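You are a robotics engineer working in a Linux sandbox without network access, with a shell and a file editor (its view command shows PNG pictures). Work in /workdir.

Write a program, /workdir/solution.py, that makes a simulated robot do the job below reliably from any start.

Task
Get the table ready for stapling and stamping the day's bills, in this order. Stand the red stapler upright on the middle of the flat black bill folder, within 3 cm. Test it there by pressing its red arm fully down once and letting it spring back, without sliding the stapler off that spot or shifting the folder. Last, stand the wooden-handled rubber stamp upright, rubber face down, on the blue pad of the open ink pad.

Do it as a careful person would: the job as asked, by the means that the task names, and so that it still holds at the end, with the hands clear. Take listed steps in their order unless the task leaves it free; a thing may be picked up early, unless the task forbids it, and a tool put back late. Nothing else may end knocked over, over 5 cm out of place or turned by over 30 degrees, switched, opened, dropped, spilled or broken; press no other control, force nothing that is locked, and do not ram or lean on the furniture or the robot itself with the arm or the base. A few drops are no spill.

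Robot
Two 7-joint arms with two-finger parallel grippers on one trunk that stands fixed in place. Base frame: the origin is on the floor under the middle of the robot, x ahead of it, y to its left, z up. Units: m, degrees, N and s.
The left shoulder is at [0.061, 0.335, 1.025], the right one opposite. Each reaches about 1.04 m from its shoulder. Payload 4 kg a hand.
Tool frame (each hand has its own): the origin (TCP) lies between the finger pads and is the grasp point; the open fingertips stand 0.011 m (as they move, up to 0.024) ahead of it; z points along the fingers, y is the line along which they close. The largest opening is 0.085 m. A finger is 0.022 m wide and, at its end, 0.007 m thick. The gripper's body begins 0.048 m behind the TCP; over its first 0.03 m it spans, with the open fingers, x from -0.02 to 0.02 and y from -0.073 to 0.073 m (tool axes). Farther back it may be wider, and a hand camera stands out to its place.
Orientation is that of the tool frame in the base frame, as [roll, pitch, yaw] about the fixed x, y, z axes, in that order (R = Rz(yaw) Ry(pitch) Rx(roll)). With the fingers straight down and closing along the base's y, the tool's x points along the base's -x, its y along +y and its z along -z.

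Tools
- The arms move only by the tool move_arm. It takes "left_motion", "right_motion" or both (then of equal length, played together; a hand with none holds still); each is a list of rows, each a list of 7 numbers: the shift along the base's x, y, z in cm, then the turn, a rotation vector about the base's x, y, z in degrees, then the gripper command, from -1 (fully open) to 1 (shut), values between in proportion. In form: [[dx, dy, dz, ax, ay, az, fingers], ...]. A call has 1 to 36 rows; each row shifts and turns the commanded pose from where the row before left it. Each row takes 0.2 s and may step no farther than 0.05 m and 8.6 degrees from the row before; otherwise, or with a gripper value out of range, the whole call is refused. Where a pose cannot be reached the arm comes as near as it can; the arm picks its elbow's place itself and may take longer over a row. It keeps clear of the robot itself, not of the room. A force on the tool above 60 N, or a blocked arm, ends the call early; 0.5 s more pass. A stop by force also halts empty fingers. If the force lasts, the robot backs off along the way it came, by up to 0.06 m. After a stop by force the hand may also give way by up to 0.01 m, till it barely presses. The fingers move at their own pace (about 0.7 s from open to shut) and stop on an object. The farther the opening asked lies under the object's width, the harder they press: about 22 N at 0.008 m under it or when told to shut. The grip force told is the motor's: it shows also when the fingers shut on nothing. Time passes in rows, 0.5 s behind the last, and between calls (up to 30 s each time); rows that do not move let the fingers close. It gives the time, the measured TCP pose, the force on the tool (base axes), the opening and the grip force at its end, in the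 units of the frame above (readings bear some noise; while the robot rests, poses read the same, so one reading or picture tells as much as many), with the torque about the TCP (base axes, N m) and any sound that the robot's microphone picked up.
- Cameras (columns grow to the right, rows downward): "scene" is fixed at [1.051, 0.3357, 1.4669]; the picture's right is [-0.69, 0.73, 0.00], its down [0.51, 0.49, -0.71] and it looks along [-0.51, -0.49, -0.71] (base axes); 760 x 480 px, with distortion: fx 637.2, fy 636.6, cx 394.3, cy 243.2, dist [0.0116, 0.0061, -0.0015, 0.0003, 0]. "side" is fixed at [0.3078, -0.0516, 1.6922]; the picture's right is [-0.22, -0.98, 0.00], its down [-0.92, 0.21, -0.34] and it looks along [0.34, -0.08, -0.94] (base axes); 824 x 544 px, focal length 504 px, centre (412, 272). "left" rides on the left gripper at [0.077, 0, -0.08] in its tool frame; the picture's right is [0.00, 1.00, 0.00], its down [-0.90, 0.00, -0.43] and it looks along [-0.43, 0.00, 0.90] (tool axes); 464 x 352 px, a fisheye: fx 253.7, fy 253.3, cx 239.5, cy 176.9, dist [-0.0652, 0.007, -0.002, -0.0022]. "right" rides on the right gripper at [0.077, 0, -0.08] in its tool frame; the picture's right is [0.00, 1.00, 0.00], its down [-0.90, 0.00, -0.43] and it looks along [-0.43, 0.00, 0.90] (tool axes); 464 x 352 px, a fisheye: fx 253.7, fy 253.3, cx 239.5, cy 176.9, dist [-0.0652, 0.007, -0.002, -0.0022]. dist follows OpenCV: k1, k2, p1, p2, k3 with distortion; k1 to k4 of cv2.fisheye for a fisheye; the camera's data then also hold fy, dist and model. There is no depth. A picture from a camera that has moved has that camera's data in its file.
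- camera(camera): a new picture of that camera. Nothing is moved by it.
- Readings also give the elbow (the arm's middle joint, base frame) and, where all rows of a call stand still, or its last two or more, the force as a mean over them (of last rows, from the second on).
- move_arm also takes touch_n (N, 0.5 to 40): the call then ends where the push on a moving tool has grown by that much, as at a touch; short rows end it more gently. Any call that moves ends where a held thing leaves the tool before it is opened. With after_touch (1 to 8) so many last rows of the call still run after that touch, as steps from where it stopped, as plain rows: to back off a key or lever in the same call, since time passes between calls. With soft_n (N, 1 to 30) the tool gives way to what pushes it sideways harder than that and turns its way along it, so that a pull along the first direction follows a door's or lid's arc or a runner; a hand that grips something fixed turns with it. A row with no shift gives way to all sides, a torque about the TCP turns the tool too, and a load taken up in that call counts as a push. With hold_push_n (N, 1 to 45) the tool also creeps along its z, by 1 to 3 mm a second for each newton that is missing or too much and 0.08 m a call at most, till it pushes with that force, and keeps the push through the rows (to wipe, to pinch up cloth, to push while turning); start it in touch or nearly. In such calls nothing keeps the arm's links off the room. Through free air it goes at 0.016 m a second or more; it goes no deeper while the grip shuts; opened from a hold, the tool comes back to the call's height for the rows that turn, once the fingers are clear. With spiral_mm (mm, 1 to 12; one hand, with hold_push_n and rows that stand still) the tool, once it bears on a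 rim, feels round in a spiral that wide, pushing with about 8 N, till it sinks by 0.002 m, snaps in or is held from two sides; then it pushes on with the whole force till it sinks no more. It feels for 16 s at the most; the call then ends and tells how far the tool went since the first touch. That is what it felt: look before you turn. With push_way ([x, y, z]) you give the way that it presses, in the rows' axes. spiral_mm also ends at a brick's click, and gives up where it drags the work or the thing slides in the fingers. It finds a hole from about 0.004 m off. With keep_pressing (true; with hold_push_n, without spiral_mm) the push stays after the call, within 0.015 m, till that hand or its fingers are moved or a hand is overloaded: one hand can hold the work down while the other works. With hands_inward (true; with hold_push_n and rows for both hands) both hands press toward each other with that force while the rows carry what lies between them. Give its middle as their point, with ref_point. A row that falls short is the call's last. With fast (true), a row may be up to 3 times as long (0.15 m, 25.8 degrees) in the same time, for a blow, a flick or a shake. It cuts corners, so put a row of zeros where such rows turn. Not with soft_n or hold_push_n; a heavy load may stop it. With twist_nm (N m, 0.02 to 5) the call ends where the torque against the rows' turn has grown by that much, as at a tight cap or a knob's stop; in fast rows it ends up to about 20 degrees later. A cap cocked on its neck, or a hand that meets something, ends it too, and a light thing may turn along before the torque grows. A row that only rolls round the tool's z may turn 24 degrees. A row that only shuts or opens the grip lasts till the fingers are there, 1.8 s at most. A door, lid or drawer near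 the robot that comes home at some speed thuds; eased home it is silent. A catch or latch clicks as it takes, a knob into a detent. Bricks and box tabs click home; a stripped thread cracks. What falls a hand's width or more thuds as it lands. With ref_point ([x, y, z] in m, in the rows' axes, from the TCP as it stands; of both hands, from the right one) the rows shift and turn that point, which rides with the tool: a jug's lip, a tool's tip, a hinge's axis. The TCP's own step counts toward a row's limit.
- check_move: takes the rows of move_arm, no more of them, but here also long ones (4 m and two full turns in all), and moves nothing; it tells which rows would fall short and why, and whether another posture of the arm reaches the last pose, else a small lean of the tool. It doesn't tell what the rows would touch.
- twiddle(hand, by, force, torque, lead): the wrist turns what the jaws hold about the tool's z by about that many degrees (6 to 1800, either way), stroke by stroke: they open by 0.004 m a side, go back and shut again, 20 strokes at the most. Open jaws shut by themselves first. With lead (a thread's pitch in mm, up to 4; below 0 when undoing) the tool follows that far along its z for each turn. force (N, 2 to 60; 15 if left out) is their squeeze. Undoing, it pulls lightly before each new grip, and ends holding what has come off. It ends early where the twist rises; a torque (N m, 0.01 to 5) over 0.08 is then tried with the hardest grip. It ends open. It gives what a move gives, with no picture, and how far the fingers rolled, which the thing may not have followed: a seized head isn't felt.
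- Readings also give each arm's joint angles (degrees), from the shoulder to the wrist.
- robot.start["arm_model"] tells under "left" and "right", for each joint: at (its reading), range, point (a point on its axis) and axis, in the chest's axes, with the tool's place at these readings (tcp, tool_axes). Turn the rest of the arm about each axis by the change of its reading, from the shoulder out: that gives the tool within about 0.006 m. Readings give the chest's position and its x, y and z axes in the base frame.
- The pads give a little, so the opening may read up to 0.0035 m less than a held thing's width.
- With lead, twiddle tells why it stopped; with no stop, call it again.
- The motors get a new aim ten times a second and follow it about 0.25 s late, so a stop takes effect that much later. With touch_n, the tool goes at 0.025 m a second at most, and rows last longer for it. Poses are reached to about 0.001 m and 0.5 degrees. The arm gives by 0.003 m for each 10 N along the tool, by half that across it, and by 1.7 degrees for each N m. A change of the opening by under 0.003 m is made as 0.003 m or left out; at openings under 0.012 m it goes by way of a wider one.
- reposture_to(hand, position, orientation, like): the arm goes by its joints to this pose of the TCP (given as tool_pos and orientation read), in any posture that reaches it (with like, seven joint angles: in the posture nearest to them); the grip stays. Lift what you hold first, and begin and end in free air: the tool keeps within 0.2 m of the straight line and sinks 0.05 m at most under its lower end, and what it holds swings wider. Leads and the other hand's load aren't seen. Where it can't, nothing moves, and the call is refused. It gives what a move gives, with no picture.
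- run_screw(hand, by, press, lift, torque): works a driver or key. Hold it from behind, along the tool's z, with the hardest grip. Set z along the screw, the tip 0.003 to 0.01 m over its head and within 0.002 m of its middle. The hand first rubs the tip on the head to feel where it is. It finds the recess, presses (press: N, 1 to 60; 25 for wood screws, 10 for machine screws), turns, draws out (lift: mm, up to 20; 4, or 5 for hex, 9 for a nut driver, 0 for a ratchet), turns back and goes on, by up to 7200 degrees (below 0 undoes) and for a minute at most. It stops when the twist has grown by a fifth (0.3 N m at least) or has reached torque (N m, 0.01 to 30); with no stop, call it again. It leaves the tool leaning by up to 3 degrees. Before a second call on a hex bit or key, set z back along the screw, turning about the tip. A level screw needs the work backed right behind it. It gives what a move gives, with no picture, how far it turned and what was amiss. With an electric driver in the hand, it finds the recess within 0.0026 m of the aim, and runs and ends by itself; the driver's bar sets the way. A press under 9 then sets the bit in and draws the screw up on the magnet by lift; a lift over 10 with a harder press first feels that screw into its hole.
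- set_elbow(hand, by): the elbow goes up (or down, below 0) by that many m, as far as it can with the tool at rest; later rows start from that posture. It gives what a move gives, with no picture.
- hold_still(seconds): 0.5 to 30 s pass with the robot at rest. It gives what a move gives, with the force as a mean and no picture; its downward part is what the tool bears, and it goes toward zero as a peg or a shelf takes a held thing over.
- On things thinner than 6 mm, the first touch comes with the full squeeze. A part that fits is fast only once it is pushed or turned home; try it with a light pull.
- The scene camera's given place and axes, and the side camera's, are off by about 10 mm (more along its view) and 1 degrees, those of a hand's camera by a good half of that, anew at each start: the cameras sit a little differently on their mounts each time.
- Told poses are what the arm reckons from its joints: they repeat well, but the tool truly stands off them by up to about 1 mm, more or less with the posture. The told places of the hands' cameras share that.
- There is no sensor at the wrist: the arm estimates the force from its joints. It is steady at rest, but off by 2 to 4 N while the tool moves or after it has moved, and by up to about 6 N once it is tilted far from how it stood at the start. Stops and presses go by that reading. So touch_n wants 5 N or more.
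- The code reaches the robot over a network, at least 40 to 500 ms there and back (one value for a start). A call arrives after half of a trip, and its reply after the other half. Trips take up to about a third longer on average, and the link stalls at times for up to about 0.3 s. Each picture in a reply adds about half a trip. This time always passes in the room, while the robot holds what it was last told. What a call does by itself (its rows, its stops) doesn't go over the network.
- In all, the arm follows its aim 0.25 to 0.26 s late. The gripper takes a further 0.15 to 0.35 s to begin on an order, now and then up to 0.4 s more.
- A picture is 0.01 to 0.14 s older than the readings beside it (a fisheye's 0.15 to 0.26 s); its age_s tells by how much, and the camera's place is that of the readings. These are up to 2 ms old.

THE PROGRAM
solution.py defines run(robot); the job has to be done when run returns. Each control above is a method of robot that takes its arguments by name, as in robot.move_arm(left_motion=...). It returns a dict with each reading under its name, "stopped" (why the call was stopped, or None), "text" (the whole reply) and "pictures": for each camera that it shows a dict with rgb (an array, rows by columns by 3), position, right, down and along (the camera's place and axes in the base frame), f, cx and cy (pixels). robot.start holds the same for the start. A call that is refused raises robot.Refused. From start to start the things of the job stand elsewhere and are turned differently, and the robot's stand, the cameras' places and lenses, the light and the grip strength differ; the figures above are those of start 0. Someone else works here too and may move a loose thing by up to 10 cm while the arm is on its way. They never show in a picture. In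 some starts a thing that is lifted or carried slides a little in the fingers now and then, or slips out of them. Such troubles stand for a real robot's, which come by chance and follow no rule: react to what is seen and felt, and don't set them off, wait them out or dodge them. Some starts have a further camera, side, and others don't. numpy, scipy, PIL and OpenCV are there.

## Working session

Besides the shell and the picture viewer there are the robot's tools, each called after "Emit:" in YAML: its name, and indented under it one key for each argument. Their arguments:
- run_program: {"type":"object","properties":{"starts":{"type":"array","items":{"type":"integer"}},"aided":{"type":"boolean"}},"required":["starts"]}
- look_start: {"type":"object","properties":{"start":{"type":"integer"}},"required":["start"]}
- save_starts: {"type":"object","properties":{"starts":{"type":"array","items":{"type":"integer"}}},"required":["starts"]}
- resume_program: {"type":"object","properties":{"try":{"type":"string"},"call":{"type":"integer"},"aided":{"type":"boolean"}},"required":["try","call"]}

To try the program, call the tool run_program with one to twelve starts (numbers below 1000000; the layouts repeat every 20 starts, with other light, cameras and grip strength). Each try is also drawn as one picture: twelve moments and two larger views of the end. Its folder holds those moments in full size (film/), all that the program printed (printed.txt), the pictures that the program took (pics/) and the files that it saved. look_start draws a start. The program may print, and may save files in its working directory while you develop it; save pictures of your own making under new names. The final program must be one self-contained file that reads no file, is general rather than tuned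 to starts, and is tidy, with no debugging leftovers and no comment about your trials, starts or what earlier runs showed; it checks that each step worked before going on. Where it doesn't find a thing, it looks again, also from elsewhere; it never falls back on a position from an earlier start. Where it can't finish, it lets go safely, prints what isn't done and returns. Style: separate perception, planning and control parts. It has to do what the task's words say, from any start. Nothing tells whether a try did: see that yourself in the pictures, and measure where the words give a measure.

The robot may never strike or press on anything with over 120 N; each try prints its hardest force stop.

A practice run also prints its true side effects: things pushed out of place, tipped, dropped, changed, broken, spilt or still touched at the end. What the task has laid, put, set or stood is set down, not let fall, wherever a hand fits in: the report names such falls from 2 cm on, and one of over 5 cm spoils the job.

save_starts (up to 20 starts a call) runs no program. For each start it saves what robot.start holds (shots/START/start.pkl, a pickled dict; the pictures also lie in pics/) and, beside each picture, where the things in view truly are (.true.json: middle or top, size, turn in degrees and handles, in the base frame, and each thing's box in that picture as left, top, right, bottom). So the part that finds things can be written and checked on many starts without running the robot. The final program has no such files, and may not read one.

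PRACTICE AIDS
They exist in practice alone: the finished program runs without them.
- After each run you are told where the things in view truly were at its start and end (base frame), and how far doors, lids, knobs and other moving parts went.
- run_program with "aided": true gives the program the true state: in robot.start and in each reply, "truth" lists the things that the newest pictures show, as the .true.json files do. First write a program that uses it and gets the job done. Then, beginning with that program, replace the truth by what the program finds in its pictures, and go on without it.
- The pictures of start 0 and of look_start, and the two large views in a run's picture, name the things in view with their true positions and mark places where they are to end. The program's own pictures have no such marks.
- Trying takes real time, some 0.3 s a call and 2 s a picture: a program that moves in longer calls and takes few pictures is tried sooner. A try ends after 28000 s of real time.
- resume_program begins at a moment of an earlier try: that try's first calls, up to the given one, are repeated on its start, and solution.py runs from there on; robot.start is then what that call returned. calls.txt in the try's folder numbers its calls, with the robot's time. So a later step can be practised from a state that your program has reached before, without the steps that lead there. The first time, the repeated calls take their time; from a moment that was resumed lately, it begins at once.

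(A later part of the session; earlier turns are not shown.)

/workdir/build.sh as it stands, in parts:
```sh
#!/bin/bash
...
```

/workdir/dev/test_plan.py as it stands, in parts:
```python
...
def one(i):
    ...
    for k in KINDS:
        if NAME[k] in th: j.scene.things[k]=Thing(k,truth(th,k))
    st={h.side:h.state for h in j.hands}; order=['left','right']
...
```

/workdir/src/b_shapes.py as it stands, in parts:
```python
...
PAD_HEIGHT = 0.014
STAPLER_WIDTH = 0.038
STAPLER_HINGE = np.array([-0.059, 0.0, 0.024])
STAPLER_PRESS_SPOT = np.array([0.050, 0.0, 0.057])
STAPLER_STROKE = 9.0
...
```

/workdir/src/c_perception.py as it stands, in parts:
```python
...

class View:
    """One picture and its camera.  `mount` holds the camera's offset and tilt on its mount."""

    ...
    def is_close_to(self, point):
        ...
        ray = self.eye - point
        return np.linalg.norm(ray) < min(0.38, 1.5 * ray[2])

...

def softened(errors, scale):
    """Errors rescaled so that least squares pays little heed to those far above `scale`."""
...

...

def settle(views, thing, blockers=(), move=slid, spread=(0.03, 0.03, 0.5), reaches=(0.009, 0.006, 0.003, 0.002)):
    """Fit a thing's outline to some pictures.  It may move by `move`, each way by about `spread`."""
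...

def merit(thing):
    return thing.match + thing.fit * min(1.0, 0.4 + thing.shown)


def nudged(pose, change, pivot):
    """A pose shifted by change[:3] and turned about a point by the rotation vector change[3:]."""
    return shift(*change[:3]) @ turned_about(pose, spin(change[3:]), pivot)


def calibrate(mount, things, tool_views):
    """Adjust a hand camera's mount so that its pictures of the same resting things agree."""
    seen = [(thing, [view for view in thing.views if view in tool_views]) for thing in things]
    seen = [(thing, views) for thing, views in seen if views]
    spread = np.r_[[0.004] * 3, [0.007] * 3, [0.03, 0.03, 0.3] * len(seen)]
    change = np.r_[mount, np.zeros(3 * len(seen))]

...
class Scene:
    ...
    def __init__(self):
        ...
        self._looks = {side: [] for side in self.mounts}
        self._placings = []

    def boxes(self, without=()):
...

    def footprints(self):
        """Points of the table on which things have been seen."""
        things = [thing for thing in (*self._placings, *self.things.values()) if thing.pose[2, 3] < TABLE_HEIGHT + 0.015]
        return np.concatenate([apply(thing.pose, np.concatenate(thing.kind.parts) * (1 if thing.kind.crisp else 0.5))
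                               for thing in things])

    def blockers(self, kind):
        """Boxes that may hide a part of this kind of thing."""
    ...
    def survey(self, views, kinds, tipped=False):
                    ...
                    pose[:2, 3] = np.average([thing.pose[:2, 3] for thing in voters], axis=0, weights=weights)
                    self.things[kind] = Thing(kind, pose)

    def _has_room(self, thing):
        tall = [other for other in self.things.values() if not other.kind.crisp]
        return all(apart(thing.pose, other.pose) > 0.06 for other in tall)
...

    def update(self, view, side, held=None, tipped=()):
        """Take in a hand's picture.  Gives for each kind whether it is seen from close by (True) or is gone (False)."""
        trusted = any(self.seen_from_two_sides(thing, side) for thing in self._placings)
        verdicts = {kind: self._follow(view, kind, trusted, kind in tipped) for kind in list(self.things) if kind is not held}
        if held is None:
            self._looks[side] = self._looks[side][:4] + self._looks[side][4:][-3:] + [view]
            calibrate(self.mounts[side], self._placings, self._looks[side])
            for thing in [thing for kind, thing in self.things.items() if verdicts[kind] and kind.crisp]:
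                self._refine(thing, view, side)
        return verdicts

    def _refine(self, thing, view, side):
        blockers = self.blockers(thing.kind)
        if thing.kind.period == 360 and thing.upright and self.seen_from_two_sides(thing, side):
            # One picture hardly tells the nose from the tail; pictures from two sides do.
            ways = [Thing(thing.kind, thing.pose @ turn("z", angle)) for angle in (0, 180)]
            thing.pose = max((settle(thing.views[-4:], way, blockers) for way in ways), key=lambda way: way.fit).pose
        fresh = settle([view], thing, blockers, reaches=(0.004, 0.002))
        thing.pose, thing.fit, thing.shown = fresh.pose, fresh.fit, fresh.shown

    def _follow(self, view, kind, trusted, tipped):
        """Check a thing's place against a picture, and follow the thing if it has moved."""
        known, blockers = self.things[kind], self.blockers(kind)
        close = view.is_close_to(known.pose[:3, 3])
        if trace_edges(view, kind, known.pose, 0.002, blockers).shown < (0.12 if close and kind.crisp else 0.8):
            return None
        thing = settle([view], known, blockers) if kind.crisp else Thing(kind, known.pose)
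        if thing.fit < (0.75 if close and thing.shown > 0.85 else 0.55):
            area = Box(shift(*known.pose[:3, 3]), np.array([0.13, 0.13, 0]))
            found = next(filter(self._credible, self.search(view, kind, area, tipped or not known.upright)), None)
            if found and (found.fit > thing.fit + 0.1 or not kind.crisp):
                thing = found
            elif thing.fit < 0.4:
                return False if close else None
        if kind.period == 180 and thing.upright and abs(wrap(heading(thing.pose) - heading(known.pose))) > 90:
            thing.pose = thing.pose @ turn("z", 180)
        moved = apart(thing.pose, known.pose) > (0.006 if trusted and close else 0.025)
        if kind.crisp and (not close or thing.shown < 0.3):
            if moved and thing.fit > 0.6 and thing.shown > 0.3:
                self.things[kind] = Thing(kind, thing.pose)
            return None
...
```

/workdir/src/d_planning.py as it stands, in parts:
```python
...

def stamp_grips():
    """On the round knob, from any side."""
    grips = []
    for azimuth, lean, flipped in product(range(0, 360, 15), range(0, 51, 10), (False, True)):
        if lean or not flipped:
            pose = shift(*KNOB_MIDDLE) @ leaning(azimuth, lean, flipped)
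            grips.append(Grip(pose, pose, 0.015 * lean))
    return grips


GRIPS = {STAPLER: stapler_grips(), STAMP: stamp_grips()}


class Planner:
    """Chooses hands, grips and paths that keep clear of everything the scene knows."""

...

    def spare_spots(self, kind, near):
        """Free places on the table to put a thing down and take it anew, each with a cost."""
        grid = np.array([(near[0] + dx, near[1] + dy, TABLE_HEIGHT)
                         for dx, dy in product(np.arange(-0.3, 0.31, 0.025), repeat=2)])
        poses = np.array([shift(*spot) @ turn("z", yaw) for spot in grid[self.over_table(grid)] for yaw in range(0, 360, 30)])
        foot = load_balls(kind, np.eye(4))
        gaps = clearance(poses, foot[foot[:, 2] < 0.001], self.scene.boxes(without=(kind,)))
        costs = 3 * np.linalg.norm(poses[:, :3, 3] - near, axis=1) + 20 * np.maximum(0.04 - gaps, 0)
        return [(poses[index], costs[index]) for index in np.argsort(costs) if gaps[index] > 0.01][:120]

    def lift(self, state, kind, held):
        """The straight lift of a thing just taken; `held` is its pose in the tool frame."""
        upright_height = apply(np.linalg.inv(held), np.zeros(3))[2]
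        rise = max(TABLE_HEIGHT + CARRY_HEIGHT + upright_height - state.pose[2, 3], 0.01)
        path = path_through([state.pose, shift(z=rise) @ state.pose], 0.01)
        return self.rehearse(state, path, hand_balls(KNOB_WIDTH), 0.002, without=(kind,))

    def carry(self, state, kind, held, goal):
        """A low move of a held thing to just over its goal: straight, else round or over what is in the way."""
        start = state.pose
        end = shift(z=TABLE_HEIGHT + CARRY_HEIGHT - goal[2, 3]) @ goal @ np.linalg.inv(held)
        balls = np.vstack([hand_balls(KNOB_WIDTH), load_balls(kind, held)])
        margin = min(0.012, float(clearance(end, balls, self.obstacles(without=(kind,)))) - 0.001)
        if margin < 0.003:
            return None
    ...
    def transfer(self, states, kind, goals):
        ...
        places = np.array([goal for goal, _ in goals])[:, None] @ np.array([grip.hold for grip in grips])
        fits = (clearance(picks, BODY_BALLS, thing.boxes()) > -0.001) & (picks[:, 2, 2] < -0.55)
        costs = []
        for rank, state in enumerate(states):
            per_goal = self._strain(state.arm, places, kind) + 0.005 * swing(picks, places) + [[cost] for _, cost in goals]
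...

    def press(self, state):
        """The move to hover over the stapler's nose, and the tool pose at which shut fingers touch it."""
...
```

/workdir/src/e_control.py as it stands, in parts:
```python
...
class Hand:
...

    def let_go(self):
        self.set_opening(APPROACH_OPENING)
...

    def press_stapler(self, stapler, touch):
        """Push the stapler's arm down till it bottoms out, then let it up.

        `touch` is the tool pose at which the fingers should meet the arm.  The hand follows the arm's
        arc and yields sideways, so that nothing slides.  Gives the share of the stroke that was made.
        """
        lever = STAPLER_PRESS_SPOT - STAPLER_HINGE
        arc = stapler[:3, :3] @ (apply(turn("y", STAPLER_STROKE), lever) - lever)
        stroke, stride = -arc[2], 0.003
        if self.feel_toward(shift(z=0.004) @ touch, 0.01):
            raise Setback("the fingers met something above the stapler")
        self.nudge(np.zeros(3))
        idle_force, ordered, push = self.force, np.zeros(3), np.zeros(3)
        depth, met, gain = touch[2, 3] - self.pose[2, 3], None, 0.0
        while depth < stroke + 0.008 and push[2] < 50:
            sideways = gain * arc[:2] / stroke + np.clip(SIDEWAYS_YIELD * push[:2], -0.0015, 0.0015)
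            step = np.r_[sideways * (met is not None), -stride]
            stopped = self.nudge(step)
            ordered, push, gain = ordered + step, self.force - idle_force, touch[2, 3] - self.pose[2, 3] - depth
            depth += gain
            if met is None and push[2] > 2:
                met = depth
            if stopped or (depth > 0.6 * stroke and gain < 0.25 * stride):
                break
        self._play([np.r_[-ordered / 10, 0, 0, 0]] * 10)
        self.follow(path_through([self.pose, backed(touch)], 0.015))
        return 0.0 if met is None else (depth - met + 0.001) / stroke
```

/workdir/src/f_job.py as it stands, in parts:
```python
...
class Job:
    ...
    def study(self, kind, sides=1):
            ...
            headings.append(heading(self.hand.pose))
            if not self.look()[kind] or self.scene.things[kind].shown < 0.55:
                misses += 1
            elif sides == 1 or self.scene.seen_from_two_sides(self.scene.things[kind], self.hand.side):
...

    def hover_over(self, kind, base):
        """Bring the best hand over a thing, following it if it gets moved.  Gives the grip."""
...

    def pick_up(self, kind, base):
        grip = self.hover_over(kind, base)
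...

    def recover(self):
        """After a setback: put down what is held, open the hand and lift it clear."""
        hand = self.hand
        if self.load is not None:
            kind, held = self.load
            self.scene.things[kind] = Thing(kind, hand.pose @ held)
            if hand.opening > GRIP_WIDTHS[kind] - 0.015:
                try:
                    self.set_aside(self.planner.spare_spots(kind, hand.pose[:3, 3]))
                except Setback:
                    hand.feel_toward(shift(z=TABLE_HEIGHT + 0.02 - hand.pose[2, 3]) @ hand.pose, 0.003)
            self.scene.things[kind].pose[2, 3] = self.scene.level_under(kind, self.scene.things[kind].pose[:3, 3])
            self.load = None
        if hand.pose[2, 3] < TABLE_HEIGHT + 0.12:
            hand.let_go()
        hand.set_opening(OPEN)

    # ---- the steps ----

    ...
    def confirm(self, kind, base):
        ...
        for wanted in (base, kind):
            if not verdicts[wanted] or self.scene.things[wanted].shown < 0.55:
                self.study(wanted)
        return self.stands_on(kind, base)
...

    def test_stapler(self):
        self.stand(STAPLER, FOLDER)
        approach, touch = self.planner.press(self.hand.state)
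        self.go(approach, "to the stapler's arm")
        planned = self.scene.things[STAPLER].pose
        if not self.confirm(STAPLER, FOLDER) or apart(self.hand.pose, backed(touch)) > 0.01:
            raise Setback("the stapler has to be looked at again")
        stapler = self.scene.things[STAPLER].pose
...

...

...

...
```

View /workdir/my/m.png

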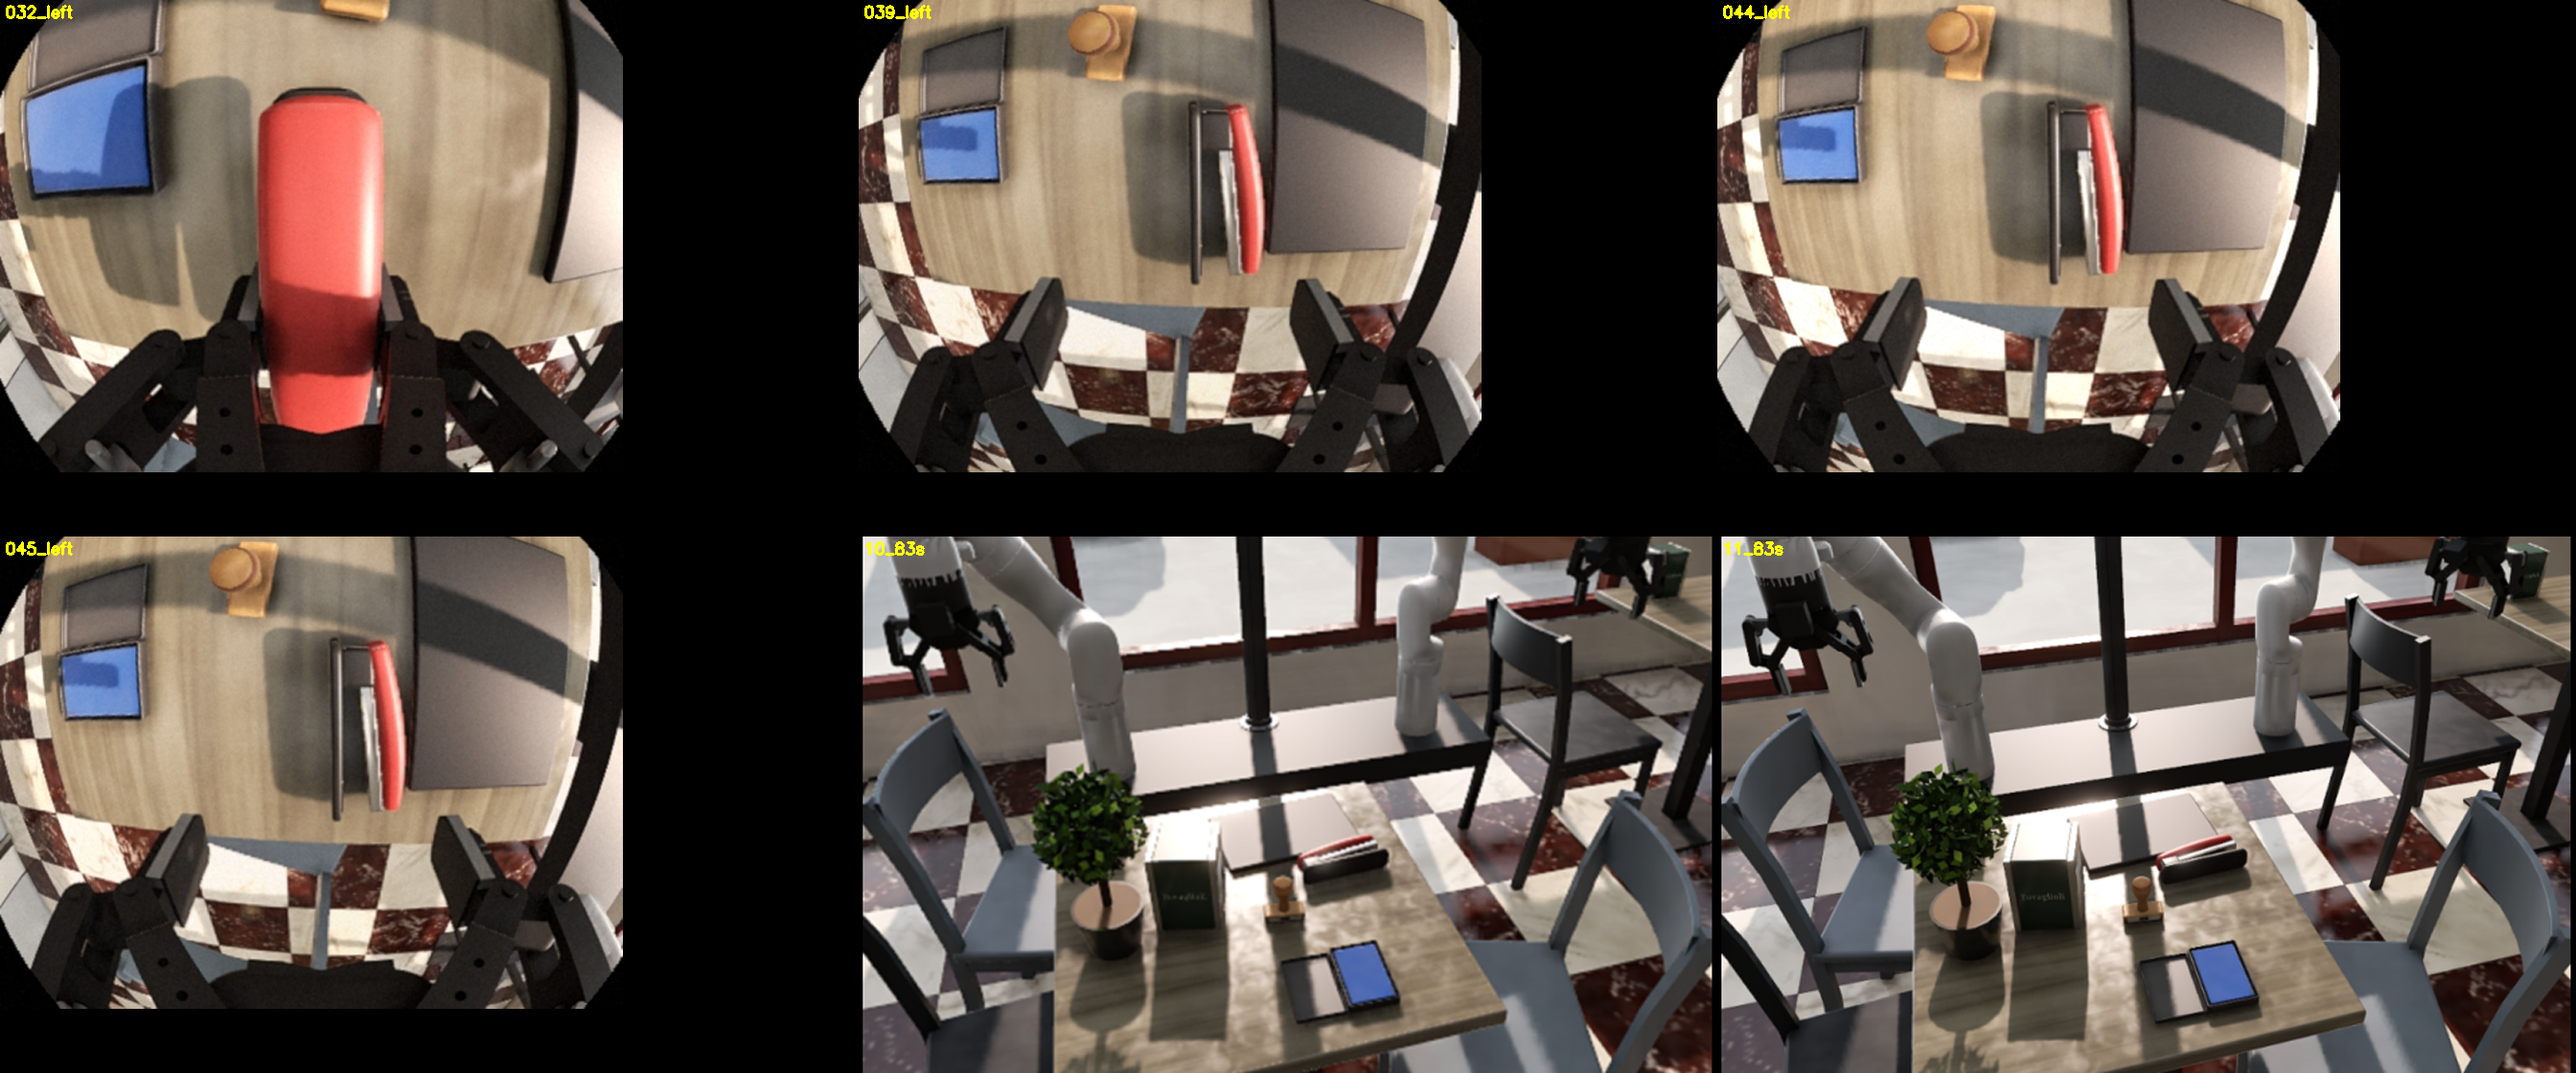

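```bash
cd /workdir && cat > dev/ed.py <<'EOF'
def sub(f,a,b):
    f='/workdir/src/'+f; s=open(f).read(); assert s.count(a)==1,(f,a,s.count(a)); open(f,'w').write(s.replace(a,b))
def between(f,a,z,b):
    """replace from the start of a up to (not including) z; z=None: to the end"""
    f='/workdir/src/'+f; s=open(f).read(); assert s.count(a)==1,(f,a,s.count(a)); i=s.index(a); j=len(s) if z is None else s.index(z,i+1); open(f,'w').write(s[:i]+b+s[j:])
EOF
python3 - <<'EOF'
import sys; sys.path.insert(0,'dev')
from ed import *
P='c_perception.py'
sub(P,'''        return np.linalg.norm(ray) < min(0.38, 1.5 * ray[2])''','''        return np.linalg.norm(ray) < np.clip(1.5 * ray[2], 0.23, 0.38)''')
sub(P,'''def softened(errors, scale):''','''def coverage(view, thing, blockers):
    """The share of a thing's visible inside that has its colour."""
    rim = apply(thing.pose, outline(view, thing.kind, thing.pose)[0])
    points = np.concatenate([rim.mean(axis=0) + scale * (rim - rim.mean(axis=0)) for scale in (0.3, 0.6, 0.85)])
    points = points[view.sees(points, blockers)]
    return float(np.mean(view.sample(thing.kind, view.project(points)[None]) > 0.4)) if len(points) else 0.0


def softened(errors, scale):''')
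sub(P,'''def merit(thing):
    return thing.match + thing.fit * min(1.0, 0.4 + thing.shown)


def nudged(pose, change, pivot):
    """A pose shifted by change[:3] and turned about a point by the rotation vector change[3:]."""
    return shift(*change[:3]) @ turned_about(pose, spin(change[3:]), pivot)
''','''def merit(thing):
    return thing.match + thing.fit * min(1.0, 0.4 + thing.shown)


def credible(thing):
    if not thing.kind.crisp:
        return thing.match > 0.6
    if thing.shown < WELL_SHOWN:
        return thing.shown > 0.25 and thing.match > 0.2 and thing.fit > 0.65
    return thing.match > 0.2 and thing.fit > 0.3 and merit(thing) > 0.6 + 0.3 * thing.shown
''')
sub(P,'''def settle(views, thing,''','''def nudged_about(pivot):
    """A move that shifts a pose by change[:3] and turns it about a point by the rotation vector change[3:]."""
    return lambda pose, change: shift(*change[:3]) @ turned_about(pose, spin(change[3:]), pivot)


def settle(views, thing,''')
sub(P,'''class View:
''','''WELL_SHOWN = 0.55           # with this share of its outline in a picture, a thing can be measured


class View:
''')
sub(P,'''    spread = np.r_[[0.004] * 3, [0.007] * 3, [0.03, 0.03, 0.3] * len(seen)]
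''','''    if not seen:
        return
    spread = np.r_[0.004, 0.004, 0.007, [0.007] * 3, [0.03, 0.03, 0.3] * len(seen)]
''')
sub(P,'''        self._placings = []
''','''        self._placings = []         # each place at which a thing has been measured
        self._surveyed = []
''')
between(P,'''    def footprints(self):''','''    def blockers(''','''    def footprints(self):
        """Points of the table on which things have been seen."""
        sure = [thing for thing in self._placings if thing.fit > 0.6 and thing.pose[2, 3] < TABLE_HEIGHT + 0.005]
        return np.vstack([*self._surveyed, *(apply(thing.pose, part) for thing in sure for part in thing.kind.parts)])

''')
sub(P,'''                    self.things[kind] = Thing(kind, pose)

''','''                    self.things[kind] = Thing(kind, pose)
        self._surveyed += [self.things[kind].pose[:3, 3].copy() for kind in kinds if kind in self.things]

''')
between(P,'''    def update(self, view, side''',None,'''    def update(self, view, side, held=None, tipped=()):
        """Take in a hand's picture.  Gives for each kind whether it is measured (True), gone (False) or neither."""
        calibrated = any(self.seen_from_two_sides(thing, side) for thing in self._placings)
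        verdicts = {kind: self._follow(view, kind, calibrated, kind in tipped)
                    for kind in list(self.things) if kind is not held}
        if held is None:
            self._looks[side] = self._looks[side][:4] + self._looks[side][4:][-3:] + [view]
            calibrate(self.mounts[side], self._placings, self._looks[side])
            for kind in [kind for kind, verdict in verdicts.items() if verdict and kind.crisp]:
                self._refine(self.things[kind], view, side, kind in tipped)
        return verdicts

    def _follow(self, view, kind, calibrated, tipped):
        """Check a thing's place against a picture, and follow the thing if it has moved."""
        known, blockers = self.things[kind], self.blockers(kind)
        close = view.is_close_to(known.pose[:3, 3])
        as_known = settle([view], known, blockers, spread=(0.001, 0.001, 0.01), reaches=(0.003,))
        if as_known.shown < (0.2 if close and kind.crisp else 0.8) or (as_known.fit > 0.6 and as_known.shown < WELL_SHOWN):
            return None
        thing = settle([view], known, blockers) if kind.crisp else Thing(kind, known.pose)
        if thing.fit < (0.75 if close and thing.shown > 0.85 else 0.6):
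            area = Box(shift(*known.pose[:3, 3]), np.array([0.13, 0.13, 0]))
            found = next(filter(credible, self.search(view, kind, area, tipped or not known.upright)), None)
            if found and (found.fit > thing.fit + 0.1 or not kind.crisp):
                thing = found
            elif thing.fit < 0.4:
                return False if close and coverage(view, known, blockers) < 0.7 else None
        if kind.period == 180 and thing.upright and abs(wrap(heading(thing.pose) - heading(known.pose))) > 90:
            thing.pose = thing.pose @ turn("z", 180)
        if not kind.crisp:
            self.things[kind] = thing
            return True
        moved = apart(thing.pose, known.pose) > (0.006 if calibrated and close and not tipped else 0.02)
        if not close or thing.shown < WELL_SHOWN:
            if moved and thing.fit > 0.65 and thing.shown > 0.25:
                self.things[kind] = Thing(kind, thing.pose)
            return None
        if known in self._placings and not moved and swing(known.pose, thing.pose) < 10:
            known.pose, known.fit, known.shown = thing.pose, thing.fit, thing.shown
        else:
            self.things[kind] = thing
            self._placings.append(thing)
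        self.things[kind].views.append(view)
        return True

    def _refine(self, thing, view, side, tipped):
        """Measure a thing anew.  Pictures from two sides also tell its nose from its tail, and a tilt."""
        blockers, views = self.blockers(thing.kind), thing.views[-4:]
        if self.seen_from_two_sides(thing, side):
            turns = (0, 180) if thing.kind.period == 360 and thing.upright else (0,)
            ways = [settle(views, Thing(thing.kind, thing.pose @ turn("z", angle)), blockers) for angle in turns]
            best = max(ways, key=lambda way: way.fit)
            if tipped and best.fit < 0.8:
                free = nudged_about(thing.boxes()[-1].pose[:3, 3])
                tilted = [settle(views, way, blockers, free, spread=[0.01] * 3 + [0.2] * 3) for way in ways]
                best = max([best] + [way for way in tilted if way.fit > best.fit + 0.1], key=lambda way: way.fit)
            thing.pose = best.pose
        fresh = settle([view], thing, blockers, reaches=(0.004, 0.002))
        thing.pose, thing.fit, thing.shown = fresh.pose, fresh.fit, fresh.shown

    def find_in_hand(self, view, kind, expected):
        """Where a held thing is now, given that it may have slid and swung between the pads."""
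        move, closing_axis = nudged_about(view.tool[:3, 3]), view.tool[:3, 1]
        best = None
        for sunk, swung in product((0, 0.01), (0, -15, 15, -30, 30)):
            start = move(expected, np.r_[0, 0, -sunk, np.radians(swung) * closing_axis])
            thing = settle([view], Thing(kind, start), move=move, spread=(0.004, 0.004, 0.006, 0.12, 0.12, 0.12),
                           reaches=(0.008, 0.006, 0.004, 0.002, 0.001))
            if best is None or thing.fit > best.fit + 0.03:
                best = thing
            if best.fit > 0.7:
                break
        return best


''')

S='b_shapes.py'
sub(S,'''STAPLER_WIDTH = 0.038
''','''STAPLER_WIDTH = 0.038
STAPLER_PLATE = 0.008
''')

D='d_planning.py'
between(D,'''def stamp_grips():''','''GRIPS = ''','''def stamp_grips():
    """On the round knob, from any side.  A fallen stamp is taken with the fingertips, to keep them off the table."""
    grips = []
    slants = [(lean, 0.0) for lean in range(0, 51, 10)] + [(lean, 0.015) for lean in range(40, 81, 10)]
    for azimuth, (lean, back), flipped in product(range(0, 360, 15), slants, (False, True)):
        if lean or not flipped:
            pose = backed(shift(*KNOB_MIDDLE) @ leaning(azimuth, lean, flipped), back)
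            grips.append(Grip(pose, pose, 0.015 * lean + 60 * back))
    return grips


''')
between(D,'''    def spare_spots(''','''    def carry(''','''    def spare_spots(self, kind, near):
        """Free places on the table to put a thing down and take it anew, each with a cost."""
        grid = np.array([(near[0] + dx, near[1] + dy, TABLE_HEIGHT)
                         for dx, dy in product(np.arange(-0.3, 0.31, 0.025), repeat=2)])
        poses = np.reshape([shift(*spot) @ turn("z", yaw) for spot in grid[self.over_table(grid)]
                            for yaw in range(0, 360, 30)], (-1, 4, 4))
        foot = load_balls(kind, np.eye(4))
        gaps = clearance(poses, foot[foot[:, 2] < 0.001], self.scene.boxes(without=(kind,)))
        costs = 3 * np.linalg.norm(poses[:, :3, 3] - near, axis=1) + 20 * np.maximum(0.04 - gaps, 0)
        middle = 0.6 * kind.bulk[0].corners()
        return [(poses[index], costs[index]) for index in np.argsort(costs)
                if gaps[index] > 0.01 and self.over_table(apply(poses[index], middle)).all()][:120]

    def lift(self, state, kind, held):
        """The lift of a thing just taken, which also turns a fallen one upright; `held` is its pose in the tool frame."""
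        start, grip_height = state.pose, np.linalg.inv(held)[2, 3]
        keys = [start, shift(z=max(TABLE_HEIGHT + CARRY_HEIGHT + grip_height - start[2, 3], 0.015)) @ start]
        up = (start @ held)[:3, 2]
        if up[2] < 0.9:
            righting = spin(unit(np.cross(up, [0, 0, 1])) * np.arccos(up[2]))
            keys = [start, shift(z=0.025) @ start, turned_about(keys[1], righting, keys[1][:3, 3])]
        return self.rehearse(state, path_through(keys, 0.01, 5.0), hand_balls(KNOB_WIDTH), 0.002, without=(kind,))

''')
sub(D,'''        fits = (clearance(picks, BODY_BALLS, thing.boxes()) > -0.001) & (picks[:, 2, 2] < -0.55)
''','''        fits = (clearance(picks, BODY_BALLS, thing.boxes()) > -0.001) & (picks[:, 2, 2] < -0.55)
        fits &= clearance(picks, hand_balls(KNOB_WIDTH), self.obstacles(without=(kind,))) > 0.001
''')
between(D,'''    def press(self, state):''',None,'''    def _poke(self, state, options, motion):
        """The move to hover over the best of some (cost, pose) options from which shut fingers can make a motion."""
        costs = [cost + self._strain(state.arm, pose, STAPLER) + 0.005 * swing(state.pose, pose) for cost, pose in options]
        for pose in cheapest_first(zip(costs, (pose for _, pose in options)))[:20]:
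            approach = self.travel(state, backed(pose))
            path = path_through([backed(pose), pose], 0.015) + [shift(*offset) @ pose for offset in motion]
            if approach and self.rehearse(approach.end, path, hand_balls(0.0), 0.002, without=(STAPLER,)):
                return approach, pose
        return None, None

    def press(self, state):
        """The move to hover over the stapler's nose, and the tool pose at which shut fingers touch it."""
        stapler = self.scene.things[STAPLER].pose
        spot, options = apply(stapler, STAPLER_PRESS_SPOT), []
        for lean, azimuth, flipped in product((0, 10, 20, 30), range(0, 360, 45), (False, True)):
            pose = backed(shift(*spot) @ leaning(heading(stapler) + azimuth, lean, flipped), fingertip_reach(0))
            options.append((0.05 * lean + 0.3 * (azimuth % 90 > 0), shift(z=0.011 * np.sin(np.radians(lean))) @ pose))
        return self._poke(state, options, [(0, 0, -0.018)])

    def roll_up(self, state):
        """For a stapler on its side: the move to hover, and the tool pose that touches its base plate's upper edge."""
        stapler = self.scene.things[STAPLER].pose
        spot = apply(stapler, (0, np.sign(stapler[2, 1]) * STAPLER_WIDTH / 2, STAPLER_PLATE - 0.003))
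        options = []
        for lean, azimuth, roll in product((0, 10, 20, 30), (0, 180), (90, -90)):
            pose = backed(shift(*spot) @ leaning(heading(stapler) + azimuth, lean) @ turn("z", roll), fingertip_reach(0))
            options.append((0.05 * lean, shift(z=0.007 * np.sin(np.radians(lean))) @ pose))
        return self._poke(state, options, rolling_arc(stapler))


''')
sub(D,'''class Planner:
''','''def rolling_arc(stapler):
    """Offsets for a fingertip that draws the base plate's upper edge round its lower one, and then leaves it."""
    outward, up = unit(-stapler[:3, 2] * [1, 1, 0]), np.array([0.0, 0.0, 1.0])
    angles = np.radians(np.arange(0, 69, 4))[:, None]
    arc = ((STAPLER_WIDTH * np.sin(angles) + STAPLER_PLATE * (1 - np.cos(angles))) * outward
           + (STAPLER_WIDTH * (np.cos(angles) - 1) + STAPLER_PLATE * np.sin(angles)) * up)
    return np.vstack([arc, arc[-1] + np.arange(1, 8)[:, None] * (0.003 * outward + 0.001 * up)])


class Planner:
''')

C='e_control.py'
between(C,'''    def press_stapler(''',None,'''    def press_stapler(self, stapler, touch):
        """Push the stapler's arm down till it bottoms out, then let it up.

        `touch` is the tool pose at which the fingers should meet the arm.  The hand follows the arm's
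        arc and yields sideways, so that nothing slides.  Gives the share of the stroke that was made.
        """
        lever = STAPLER_PRESS_SPOT - STAPLER_HINGE
        arc = stapler[:3, :3] @ (apply(turn("y", STAPLER_STROKE), lever) - lever)
        stroke, stride = -arc[2], 0.003
        if self.feel_toward(shift(z=0.004) @ touch, 0.01):
            raise Setback("the fingers met something above the stapler")
        self.nudge(np.zeros(3))
        idle_force, ordered, push = self.force, np.zeros(3), np.zeros(3)
        depths = [touch[2, 3] - self.pose[2, 3]] * 3
        while depths[-1] < stroke + 0.008 and push[2] < 53 and len(depths) < 40:
            sideways = (depths[-1] - depths[-2]) * arc[:2] / stroke + np.clip(SIDEWAYS_YIELD * push[:2], -0.0015, 0.0015)
            step = np.r_[sideways * (depths[-1] > -0.002), -stride]
            stopped = self.nudge(step)
            ordered, push = ordered + step, self.force - idle_force
            depths.append(touch[2, 3] - self.pose[2, 3])
            if stopped or (depths[-1] > 0.6 * stroke and depths[-1] - depths[-3] < 0.25 * stride):
                break
        self._play([np.r_[-ordered / 10, 0, 0, 0]] * 10)
        self.follow(path_through([self.pose, backed(touch)], 0.015))
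        return depths[-1] / stroke

    def draw_along(self, touch, offsets):
        """Bear lightly on a thing near the tool pose `touch`, and draw the fingertips along some offsets."""
        if not self.feel_toward(shift(z=-0.008) @ touch, 0.004) or self.pose[2, 3] > touch[2, 3] + 0.008:
            raise Setback("the fingertips did not meet the thing where it was seen")
        start = shift(z=-0.003) @ self.pose
        self.follow([shift(*offset) @ start for offset in offsets])
        self.follow(path_through([self.pose, backed(self.pose)], 0.015))


''')

J='f_job.py'
sub(J,'''            if not self.look()[kind] or self.scene.things[kind].shown < 0.55:
''','''            if not self.look()[kind]:
''')
sub(J,'''            if not verdicts[wanted] or self.scene.things[wanted].shown < 0.55:
''','''            if not verdicts[wanted]:
''')
between(J,'''    def hover_over(''','''    def pick_up(''','''    def hover(self, approach, kind):
        """Make a move toward a thing and look at it.  Gives whether it is still where it was."""
        planned = self.scene.things[kind].pose
        self.go(approach, f"to the {kind.name}")
        gone = self.look()[kind] is False
        found = self.scene.things[kind].pose
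        return not gone and apart(planned, found) < 0.012 and swing(planned, found) < 8

    def roll_stapler_up(self):
        """Roll a stapler that lies on its side back onto its base."""
        self.study(STAPLER, sides=2)
        if self.scene.things[STAPLER].upright:
            return
        planned = self.scene.things[STAPLER].pose
        approach, touch = self.planner.roll_up(self.hand.state)
        if approach is None:
            self.work_with(self.hands[1].side)
        if not self.hover(approach, STAPLER):
            raise Setback("the stapler does not lie where it was seen")
        stapler = self.scene.things[STAPLER].pose
        self.hand.set_opening(0.0)
        self.hand.draw_along(stapler @ np.linalg.inv(planned) @ touch, rolling_arc(stapler))
        self.hand.set_opening(OPEN)
        self.study(STAPLER)
        if not self.scene.things[STAPLER].upright:
            raise Setback("the stapler still lies on its side")

    def hover_over(self, kind, base):
        """Bring the best hand over a thing, following it if it gets moved.  Gives the grip."""
        studied = set()
        for _ in range(7):
            if kind is STAPLER and not self.scene.things[kind].upright:
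                self.roll_stapler_up()
            grip, approach = self.plan_transfer(kind, base)
            side = approach.end.arm.side
            self.work_with(side)
            if side not in studied:
                studied.add(side)
                self.study(base)
            elif self.scene.seen_from_two_sides(self.scene.things[kind], side) and self.hover(approach, kind):
                return grip
            self.study(kind, sides=2)
        raise Setback(f"the {kind.name} does not stay where it was seen")

''')
between(J,'''    def recover(self):''','''    # ---- the steps''','''    def recover(self):
        """After a setback: put down what is held, open the hand and lift it clear."""
        hand = self.hand
        if self.load is not None and hand.opening > GRIP_WIDTHS[self.load[0]] - 0.015:
            try:
                self.set_aside(self.planner.spare_spots(self.load[0], hand.pose[:3, 3]))
            except Setback:
                hand.lower_to_rest()
        if self.load is not None:
            (kind, held), self.load = self.load, None
            pose = hand.pose @ held
            level = self.scene.level_under(kind, pose[:3, 3])
            self.scene.things[kind] = Thing(kind, shift(*pose[:2, 3], level) @ turn("z", heading(pose)))
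        if hand.pose[2, 3] < TABLE_HEIGHT + 0.12:
            hand.let_go()
        hand.set_opening(OPEN)

''')
sub(C,'''    def let_go(self):''','''    def lower_to_rest(self):
        """Lower whatever is still in the fingers until it stands on what lies below."""
        if self.opening > 0.01:
            self.feel_toward(shift(z=TABLE_HEIGHT + 0.03 - self.pose[2, 3]) @ self.pose, 0.003)

    def let_go(self):''')
between(J,'''    def test_stapler(self):''',None,'''    def test_stapler(self):
        self.stand(STAPLER, FOLDER)
        planned = self.scene.things[STAPLER].pose
        approach, touch = self.planner.press(self.hand.state)
        if not self.hover(approach, STAPLER) or not self.stands_on(STAPLER, FOLDER):
            raise Setback("the stapler is not where it was seen")
        stapler = self.scene.things[STAPLER].pose
        self.hand.set_opening(0.0)
        share = self.hand.press_stapler(stapler, stapler @ np.linalg.inv(planned) @ touch)
        self.hand.set_opening(OPEN)
        if not 0.75 < share < 1.45:
            self.study(STAPLER, sides=2)
            raise Setback(f"the fingers went down by {share:.0%} of the stapler's stroke")

    def place_stamp(self):
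        self.stand(STAMP, PAD)

    def withdraw(self):
        move = self.planner.park(self.hand.state)
        self.hand.follow(move.path if move else path_through([self.hand.pose, shift(z=0.05) @ self.hand.pose]))

    def persist(self, step, tries=7):
        """Try a step until it works, backing off safely after each failure."""
        for _ in range(tries):
            if self.attempt(step):
                return True
            self.attempt(self.recover)
        return False

    @staticmethod
    def attempt(step):
        try:
            step()
            return True
        except (Setback, ArithmeticError, LookupError, ValueError, cv2.error) as setback:
            print(f"Setback: {setback}.")
            return False

    def run(self):
        steps = [("finding the things", self.survey_table),
                 ("standing the stapler on the folder", self.place_stapler),
                 ("testing the stapler", self.test_stapler),
                 ("checking the stapler's place", self.place_stapler),
                 ("standing the stamp on the ink pad", self.place_stamp)]
        while steps and self.persist(steps[0][1]):
            steps.pop(0)
        self.persist(self.withdraw, tries=2)
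        print("Not done: " + "; ".join(name for name, _ in steps) + "." if steps else "The job is done.")


def run(robot):
    Job(robot).run()
''')
EOF
./build.sh; export OMP_NUM_THREADS=1 OPENBLAS_NUM_THREADS=1; sed -i 's/if NAME\[k\] in th: j.scene.things\[k\]=Thing(k,truth(th,k))/if NAME[k] in th: j.scene.things[k]=Thing(k,truth(th,k),fit=1); j.scene._surveyed.append(truth(th,k)[:3,3]); k.crisp and j.scene._placings.append(j.scene.things[k])/' dev/test_plan.py; time python3 dev/test_plan.py 0 20
```

```text
0:
    transfer(0.6) left park(0.3) viewpoint(0.1)[9] viewpoint(0.1)[8] viewpoint(0.1)[24] transfer(0.6)[8] az-90 lean40 hd-90 c0.48 slack0.048 best_carry(0.1)[16] zmax0.000 az-86 lean40 hd-86 slack0.240 press(0.1)[7] az0 lean0 hd-86
    transfer(0.5) right park(0.0) viewpoint(0.1)[18] viewpoint(0.1)[4] viewpoint(0.3)[18] transfer(0.5)[18] az-51 lean40 hd-51 c0.60 slack0.063 best_carry(0.1)[18] zmax0.000 az33 lean40 hd33 slack0.050 park(0.1)
1:
    transfer(0.6) left park(0.1) viewpoint(0.1)[12] viewpoint(0.1)[8] viewpoint(0.1)[16] transfer(0.5)[7] az-45 lean10 hd-45 c0.12 slack0.106 best_carry(0.2)[26] zmax0.060 az-41 lean10 hd-41 slack0.075 press(0.0)[3] az0 lean0 hd-41
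    transfer(0.2) left park(0.0) viewpoint(0.0)[11] viewpoint(0.1)[7] viewpoint(0.1)[20] transfer(0.3)[16] az-77 lean40 hd-77 c0.60 slack0.112 best_carry(0.0)[13] zmax0.000 az-21 lean40 hd-21 slack0.053 park(0.0)
2:
    transfer(0.5) left park(0.0) viewpoint(0.1)[8] viewpoint(0.1)[8] viewpoint(0.1)[16] transfer(0.5)[3] az0 lean0 hd-90 c0.00 slack0.091 best_carry(0.0)[15] zmax0.000 az0 lean0 hd-86 slack0.211 press(0.0)[3] az0 lean0 hd-86
    transfer(0.3) left park(0.0) viewpoint(0.1)[10] viewpoint(0.1)[4] viewpoint(0.1)[24] transfer(0.7)[22] az-78 lean30 hd-78 c0.45 slack0.049 best_carry(0.0)[14] zmax0.000 az-15 lean30 hd-15 slack0.057 park(0.0)
3:
    transfer(0.7) left park(0.0) viewpoint(0.1)[9] viewpoint(0.1)[7] viewpoint(0.1)[16] transfer(0.6)[3] az0 lean0 hd-90 c0.00 slack0.138 best_carry(0.0)[13] zmax0.000 az0 lean0 hd-104 slack0.178 press(0.0)[3] az0 lean0 hd-104
    transfer(0.5) left park(0.0) viewpoint(0.1)[9] viewpoint(0.1)[4] viewpoint(0.1)[20] transfer(0.8)[6] az-33 lean30 hd147 c0.45 slack0.083 best_carry(0.0)[9] zmax0.000 az-14 lean30 hd166 slack0.090 park(0.7)
4:
    transfer(0.5) left park(0.2) viewpoint(0.1)[10] viewpoint(0.1)[8] viewpoint(0.1)[16] transfer(0.5)[3] az0 lean0 hd-90 c0.00 slack0.135 best_carry(0.0)[15] zmax0.000 az0 lean0 hd-86 slack0.242 press(0.0)[3] az0 lean0 hd-86
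    transfer(0.3) left park(0.0) viewpoint(0.1)[10] viewpoint(0.1)[5] viewpoint(0.1)[16] transfer(0.4)[44] az-50 lean20 hd130 c0.30 slack0.113 best_carry(0.0)[8] zmax0.000 az-61 lean20 hd119 slack0.070 park(0.0)
5:
    transfer(0.6) left park(0.0) viewpoint(0.1)[10] viewpoint(0.1)[8] viewpoint(0.1)[16] transfer(0.6)[3] az0 lean0 hd-90 c0.00 slack0.114 best_carry(0.0)[15] zmax0.000 az0 lean0 hd-86 slack0.229 press(0.0)[3] az0 lean0 hd-86
    transfer(0.5) left park(0.0) viewpoint(0.1)[12] viewpoint(0.1)[7] viewpoint(0.1)[16] transfer(5.4)[38] az-113 lean20 hd67 c0.30 slack0.075 best_carry(1.0)[20] zmax0.000 az-22 lean20 hd158 slack0.071 park(0.0)
6:
    transfer(0.9) left park(0.1) viewpoint(0.1)[14] viewpoint(0.3)[10] viewpoint(0.1)[16] transfer(0.9)[10] az-45 lean20 hd-45 c0.24 slack0.166 best_carry(0.3)[30] zmax0.060 az-40 lean20 hd-40 slack0.074 press(0.1)[3] az-40 lean10 hd-40
    transfer(0.4) left park(0.0) viewpoint(0.1)[12] viewpoint(0.1)[7] viewpoint(0.1)[16] transfer(0.4)[8] az35 lean40 hd35 c0.60 slack0.105 best_carry(0.0)[14] zmax0.000 az-15 lean40 hd-15 slack0.084 park(0.0)
7:
    transfer(0.8) left park(0.1) viewpoint(0.1)[8] viewpoint(0.1)[8] viewpoint(0.1)[16] transfer(0.8)[3] az0 lean0 hd-90 c0.00 slack0.163 best_carry(0.3)[26] zmax0.060 az0 lean0 hd-86 slack0.268 press(0.0)[3] az0 lean0 hd-86
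    transfer(0.5) right park(0.0) viewpoint(0.2)[19] viewpoint(0.1)[8] viewpoint(0.2)[16] transfer(0.5)[40] az137 lean10 hd-43 c0.15 slack0.206 best_carry(0.1)[18] zmax0.000 az-148 lean10 hd32 slack0.093 park(2.0)
8:
    transfer(0.7) left park(0.0) viewpoint(0.1)[7] viewpoint(0.1)[8] viewpoint(0.1)[16] transfer(0.6)[3] az0 lean0 hd-90 c0.00 slack0.093 best_carry(0.1)[15] zmax0.000 az0 lean0 hd-86 slack0.212 press(0.0)[3] az0 lean0 hd-86
    transfer(0.5) left park(0.0) viewpoint(0.1)[10] viewpoint(0.1)[8] viewpoint(0.1)[20] transfer(0.8)[22] az-66 lean50 hd-66 c0.75 slack0.088 best_carry(0.0)[14] zmax0.000 az-83 lean50 hd-83 slack0.058 park(0.0)
9:
    transfer(0.7) left park(0.0) viewpoint(0.1)[12] viewpoint(0.1)[10] viewpoint(0.3)[16] transfer(0.6)[4] az-90 lean10 hd-90 c0.12 slack0.132 best_carry(0.1)[20] zmax0.000 az-97 lean10 hd-97 slack0.163 press(0.1)[3] az0 lean0 hd-97
    transfer(0.4) left park(0.0) viewpoint(0.1)[12] viewpoint(0.1)[6] viewpoint(0.1)[20] transfer(0.4)[10] az-34 lean40 hd146 c0.60 slack0.212 best_carry(0.0)[13] zmax0.000 az-32 lean40 hd148 slack0.071 park(0.8)
10:
    transfer(0.6) left park(0.1) viewpoint(0.1)[9] viewpoint(0.1)[8] viewpoint(0.1)[16] transfer(0.6)[3] az0 lean0 hd-90 c0.00 slack0.118 best_carry(0.1)[15] zmax0.000 az0 lean0 hd-86 slack0.231 press(0.0)[3] az0 lean0 hd-86
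    transfer(0.5) left park(0.0) viewpoint(0.1)[11] viewpoint(0.1)[4] viewpoint(0.1)[18] transfer(0.4)[10] az-36 lean30 hd144 c0.45 slack0.093 best_carry(0.0)[9] zmax0.000 az-0 lean30 hd180 slack0.060 park(0.5)
11:
    transfer(0.8) left park(0.1) viewpoint(0.1)[8] viewpoint(0.1)[8] viewpoint(0.1)[16] transfer(0.8)[4] az-90 lean10 hd-90 c0.12 slack0.089 best_carry(0.3)[26] zmax0.060 az-86 lean10 hd-86 slack0.228 press(0.1)[3] az0 lean0 hd-86
    transfer(0.4) left park(0.0) viewpoint(0.1)[10] viewpoint(0.1)[5] viewpoint(0.1)[16] transfer(0.4)[8] az-101 lean40 hd79 c0.60 slack0.152 best_carry(0.0)[14] zmax0.000 az-53 lean40 hd127 slack0.066 park(0.0)
12:
    transfer(0.6) left park(0.0) viewpoint(0.1)[9] viewpoint(0.1)[8] viewpoint(0.1)[16] transfer(0.6)[3] az0 lean0 hd-90 c0.00 slack0.107 best_carry(0.1)[15] zmax0.000 az0 lean0 hd-86 slack0.223 press(0.0)[3] az0 lean0 hd-86
    transfer(0.7) right park(0.0) viewpoint(0.2)[19] viewpoint(0.1)[7] viewpoint(0.4)[16] transfer(0.5)[11] az12 lean10 hd12 c0.15 slack0.082 best_carry(0.0)[14] zmax0.000 az-49 lean10 hd-49 slack0.072 park(4.5) NOPARK
13:
    transfer(0.6) left park(0.3) viewpoint(0.1)[8] viewpoint(0.1)[8] viewpoint(0.3)[16] transfer(0.6)[3] az0 lean0 hd-90 c0.00 slack0.125 best_carry(0.1)[15] zmax0.000 az0 lean0 hd-86 slack0.246 press(0.1)[3] az0 lean0 hd-86
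    transfer(0.4) left park(0.0) viewpoint(0.1)[11] viewpoint(0.1)[4] viewpoint(0.1)[16] transfer(0.4)[11] az-42 lean30 hd-42 c0.45 slack0.197 best_carry(0.0)[8] zmax0.000 az-75 lean30 hd-75 slack0.053 park(0.0)
14:
    transfer(1.0) left park(0.3) viewpoint(0.1)[10] viewpoint(0.1)[6] viewpoint(0.1)[20] transfer(0.6)[6] az-80 lean40 hd-80 c1.28 slack0.030 best_carry(0.1)[15] zmax0.000 az-86 lean40 hd-86 slack0.217 press(0.1)[7] az0 lean0 hd-86
    transfer(0.4) left park(0.0) viewpoint(0.1)[9] viewpoint(0.1)[5] viewpoint(0.5)[26] transfer(0.5)[10] az-16 lean50 hd164 c0.75 slack0.112 best_carry(0.0)[9] zmax0.000 az-29 lean50 hd151 slack0.033 park(0.0)
15:
    transfer(16.9) left park(0.2) viewpoint(1.8)[52] viewpoint(0.1)[8] viewpoint(0.2)[16] transfer(0.6)[6] az0 lean0 hd90 c0.00 slack0.133 best_carry(0.0)[15] zmax0.000 az0 lean0 hd94 slack0.257 press(0.0)[3] az0 lean0 hd94
    transfer(0.5) left park(0.0) viewpoint(0.1)[11] viewpoint(0.1)[7] viewpoint(0.1)[24] transfer(0.4)[6] az0 lean50 hd0 c0.75 slack0.104 best_carry(0.1)[20] zmax0.000 az-90 lean50 hd-90 slack0.056 park(9.5) NOPARK
16:
    transfer(0.6) left park(0.2) viewpoint(0.1)[9] viewpoint(0.1)[7] viewpoint(0.3)[16] transfer(0.6)[5] az-90 lean20 hd-90 c0.24 slack0.074 best_carry(0.1)[15] zmax0.000 az-86 lean20 hd-86 slack0.242 press(0.1)[4] az0 lean0 hd-86
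    transfer(0.4) left park(0.0) viewpoint(0.1)[10] viewpoint(0.1)[5] viewpoint(0.1)[24] transfer(0.7)[6] az-21 lean40 hd159 c0.60 slack0.096 best_carry(0.0)[6] zmax0.000 az-15 lean40 hd165 slack0.050 park(0.5)
17:
    transfer(0.4) left park(0.1) viewpoint(0.1)[9] viewpoint(0.1)[8] viewpoint(0.1)[16] transfer(0.4)[4] az-90 lean10 hd-90 c0.12 slack0.182 best_carry(0.0)[15] zmax0.000 az-86 lean10 hd-86 slack0.300 press(0.0)[3] az0 lean0 hd-86
    transfer(0.3) left park(0.0) viewpoint(0.1)[11] viewpoint(0.1)[5] viewpoint(0.1)[16] transfer(0.3)[4] az4 lean20 hd-176 c0.30 slack0.129 best_carry(0.0)[10] zmax0.000 az-27 lean20 hd153 slack0.063 park(0.5)
18:
    transfer(0.7) left park(0.0) viewpoint(0.1)[7] viewpoint(0.1)[8] viewpoint(0.3)[16] transfer(0.6)[4] az-90 lean10 hd-90 c0.12 slack0.105 best_carry(0.1)[16] zmax0.000 az-86 lean10 hd-86 slack0.245 press(0.1)[3] az0 lean0 hd-86
    transfer(0.4) left park(0.0) viewpoint(0.1)[10] viewpoint(0.1)[5] viewpoint(0.1)[19] transfer(2.7)[21] az-30 lean50 hd-30 c0.75 slack0.261 best_carry(0.0)[10] zmax0.000 az-73 lean50 hd-73 slack0.057 park(0.0)
19:
    transfer(0.6) left park(0.0) viewpoint(0.1)[10] viewpoint(0.1)[8] viewpoint(0.1)[16] transfer(0.6)[3] az0 lean0 hd-90 c0.00 slack0.126 best_carry(0.0)[15] zmax0.000 az0 lean0 hd-86 slack0.211 press(0.0)[3] az0 lean0 hd-86
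    transfer(0.3) left park(0.0) viewpoint(0.1)[11] viewpoint(0.1)[5] viewpoint(0.1)[16] transfer(0.8)[12] az-98 lean30 hd82 c0.45 slack0.086 best_carry(0.6)[14] zmax0.000 az-33 lean30 hd147 slack0.069 park(0.0)
real	1m4.015s
user	1m48.318s
sys	0m4.566s
```

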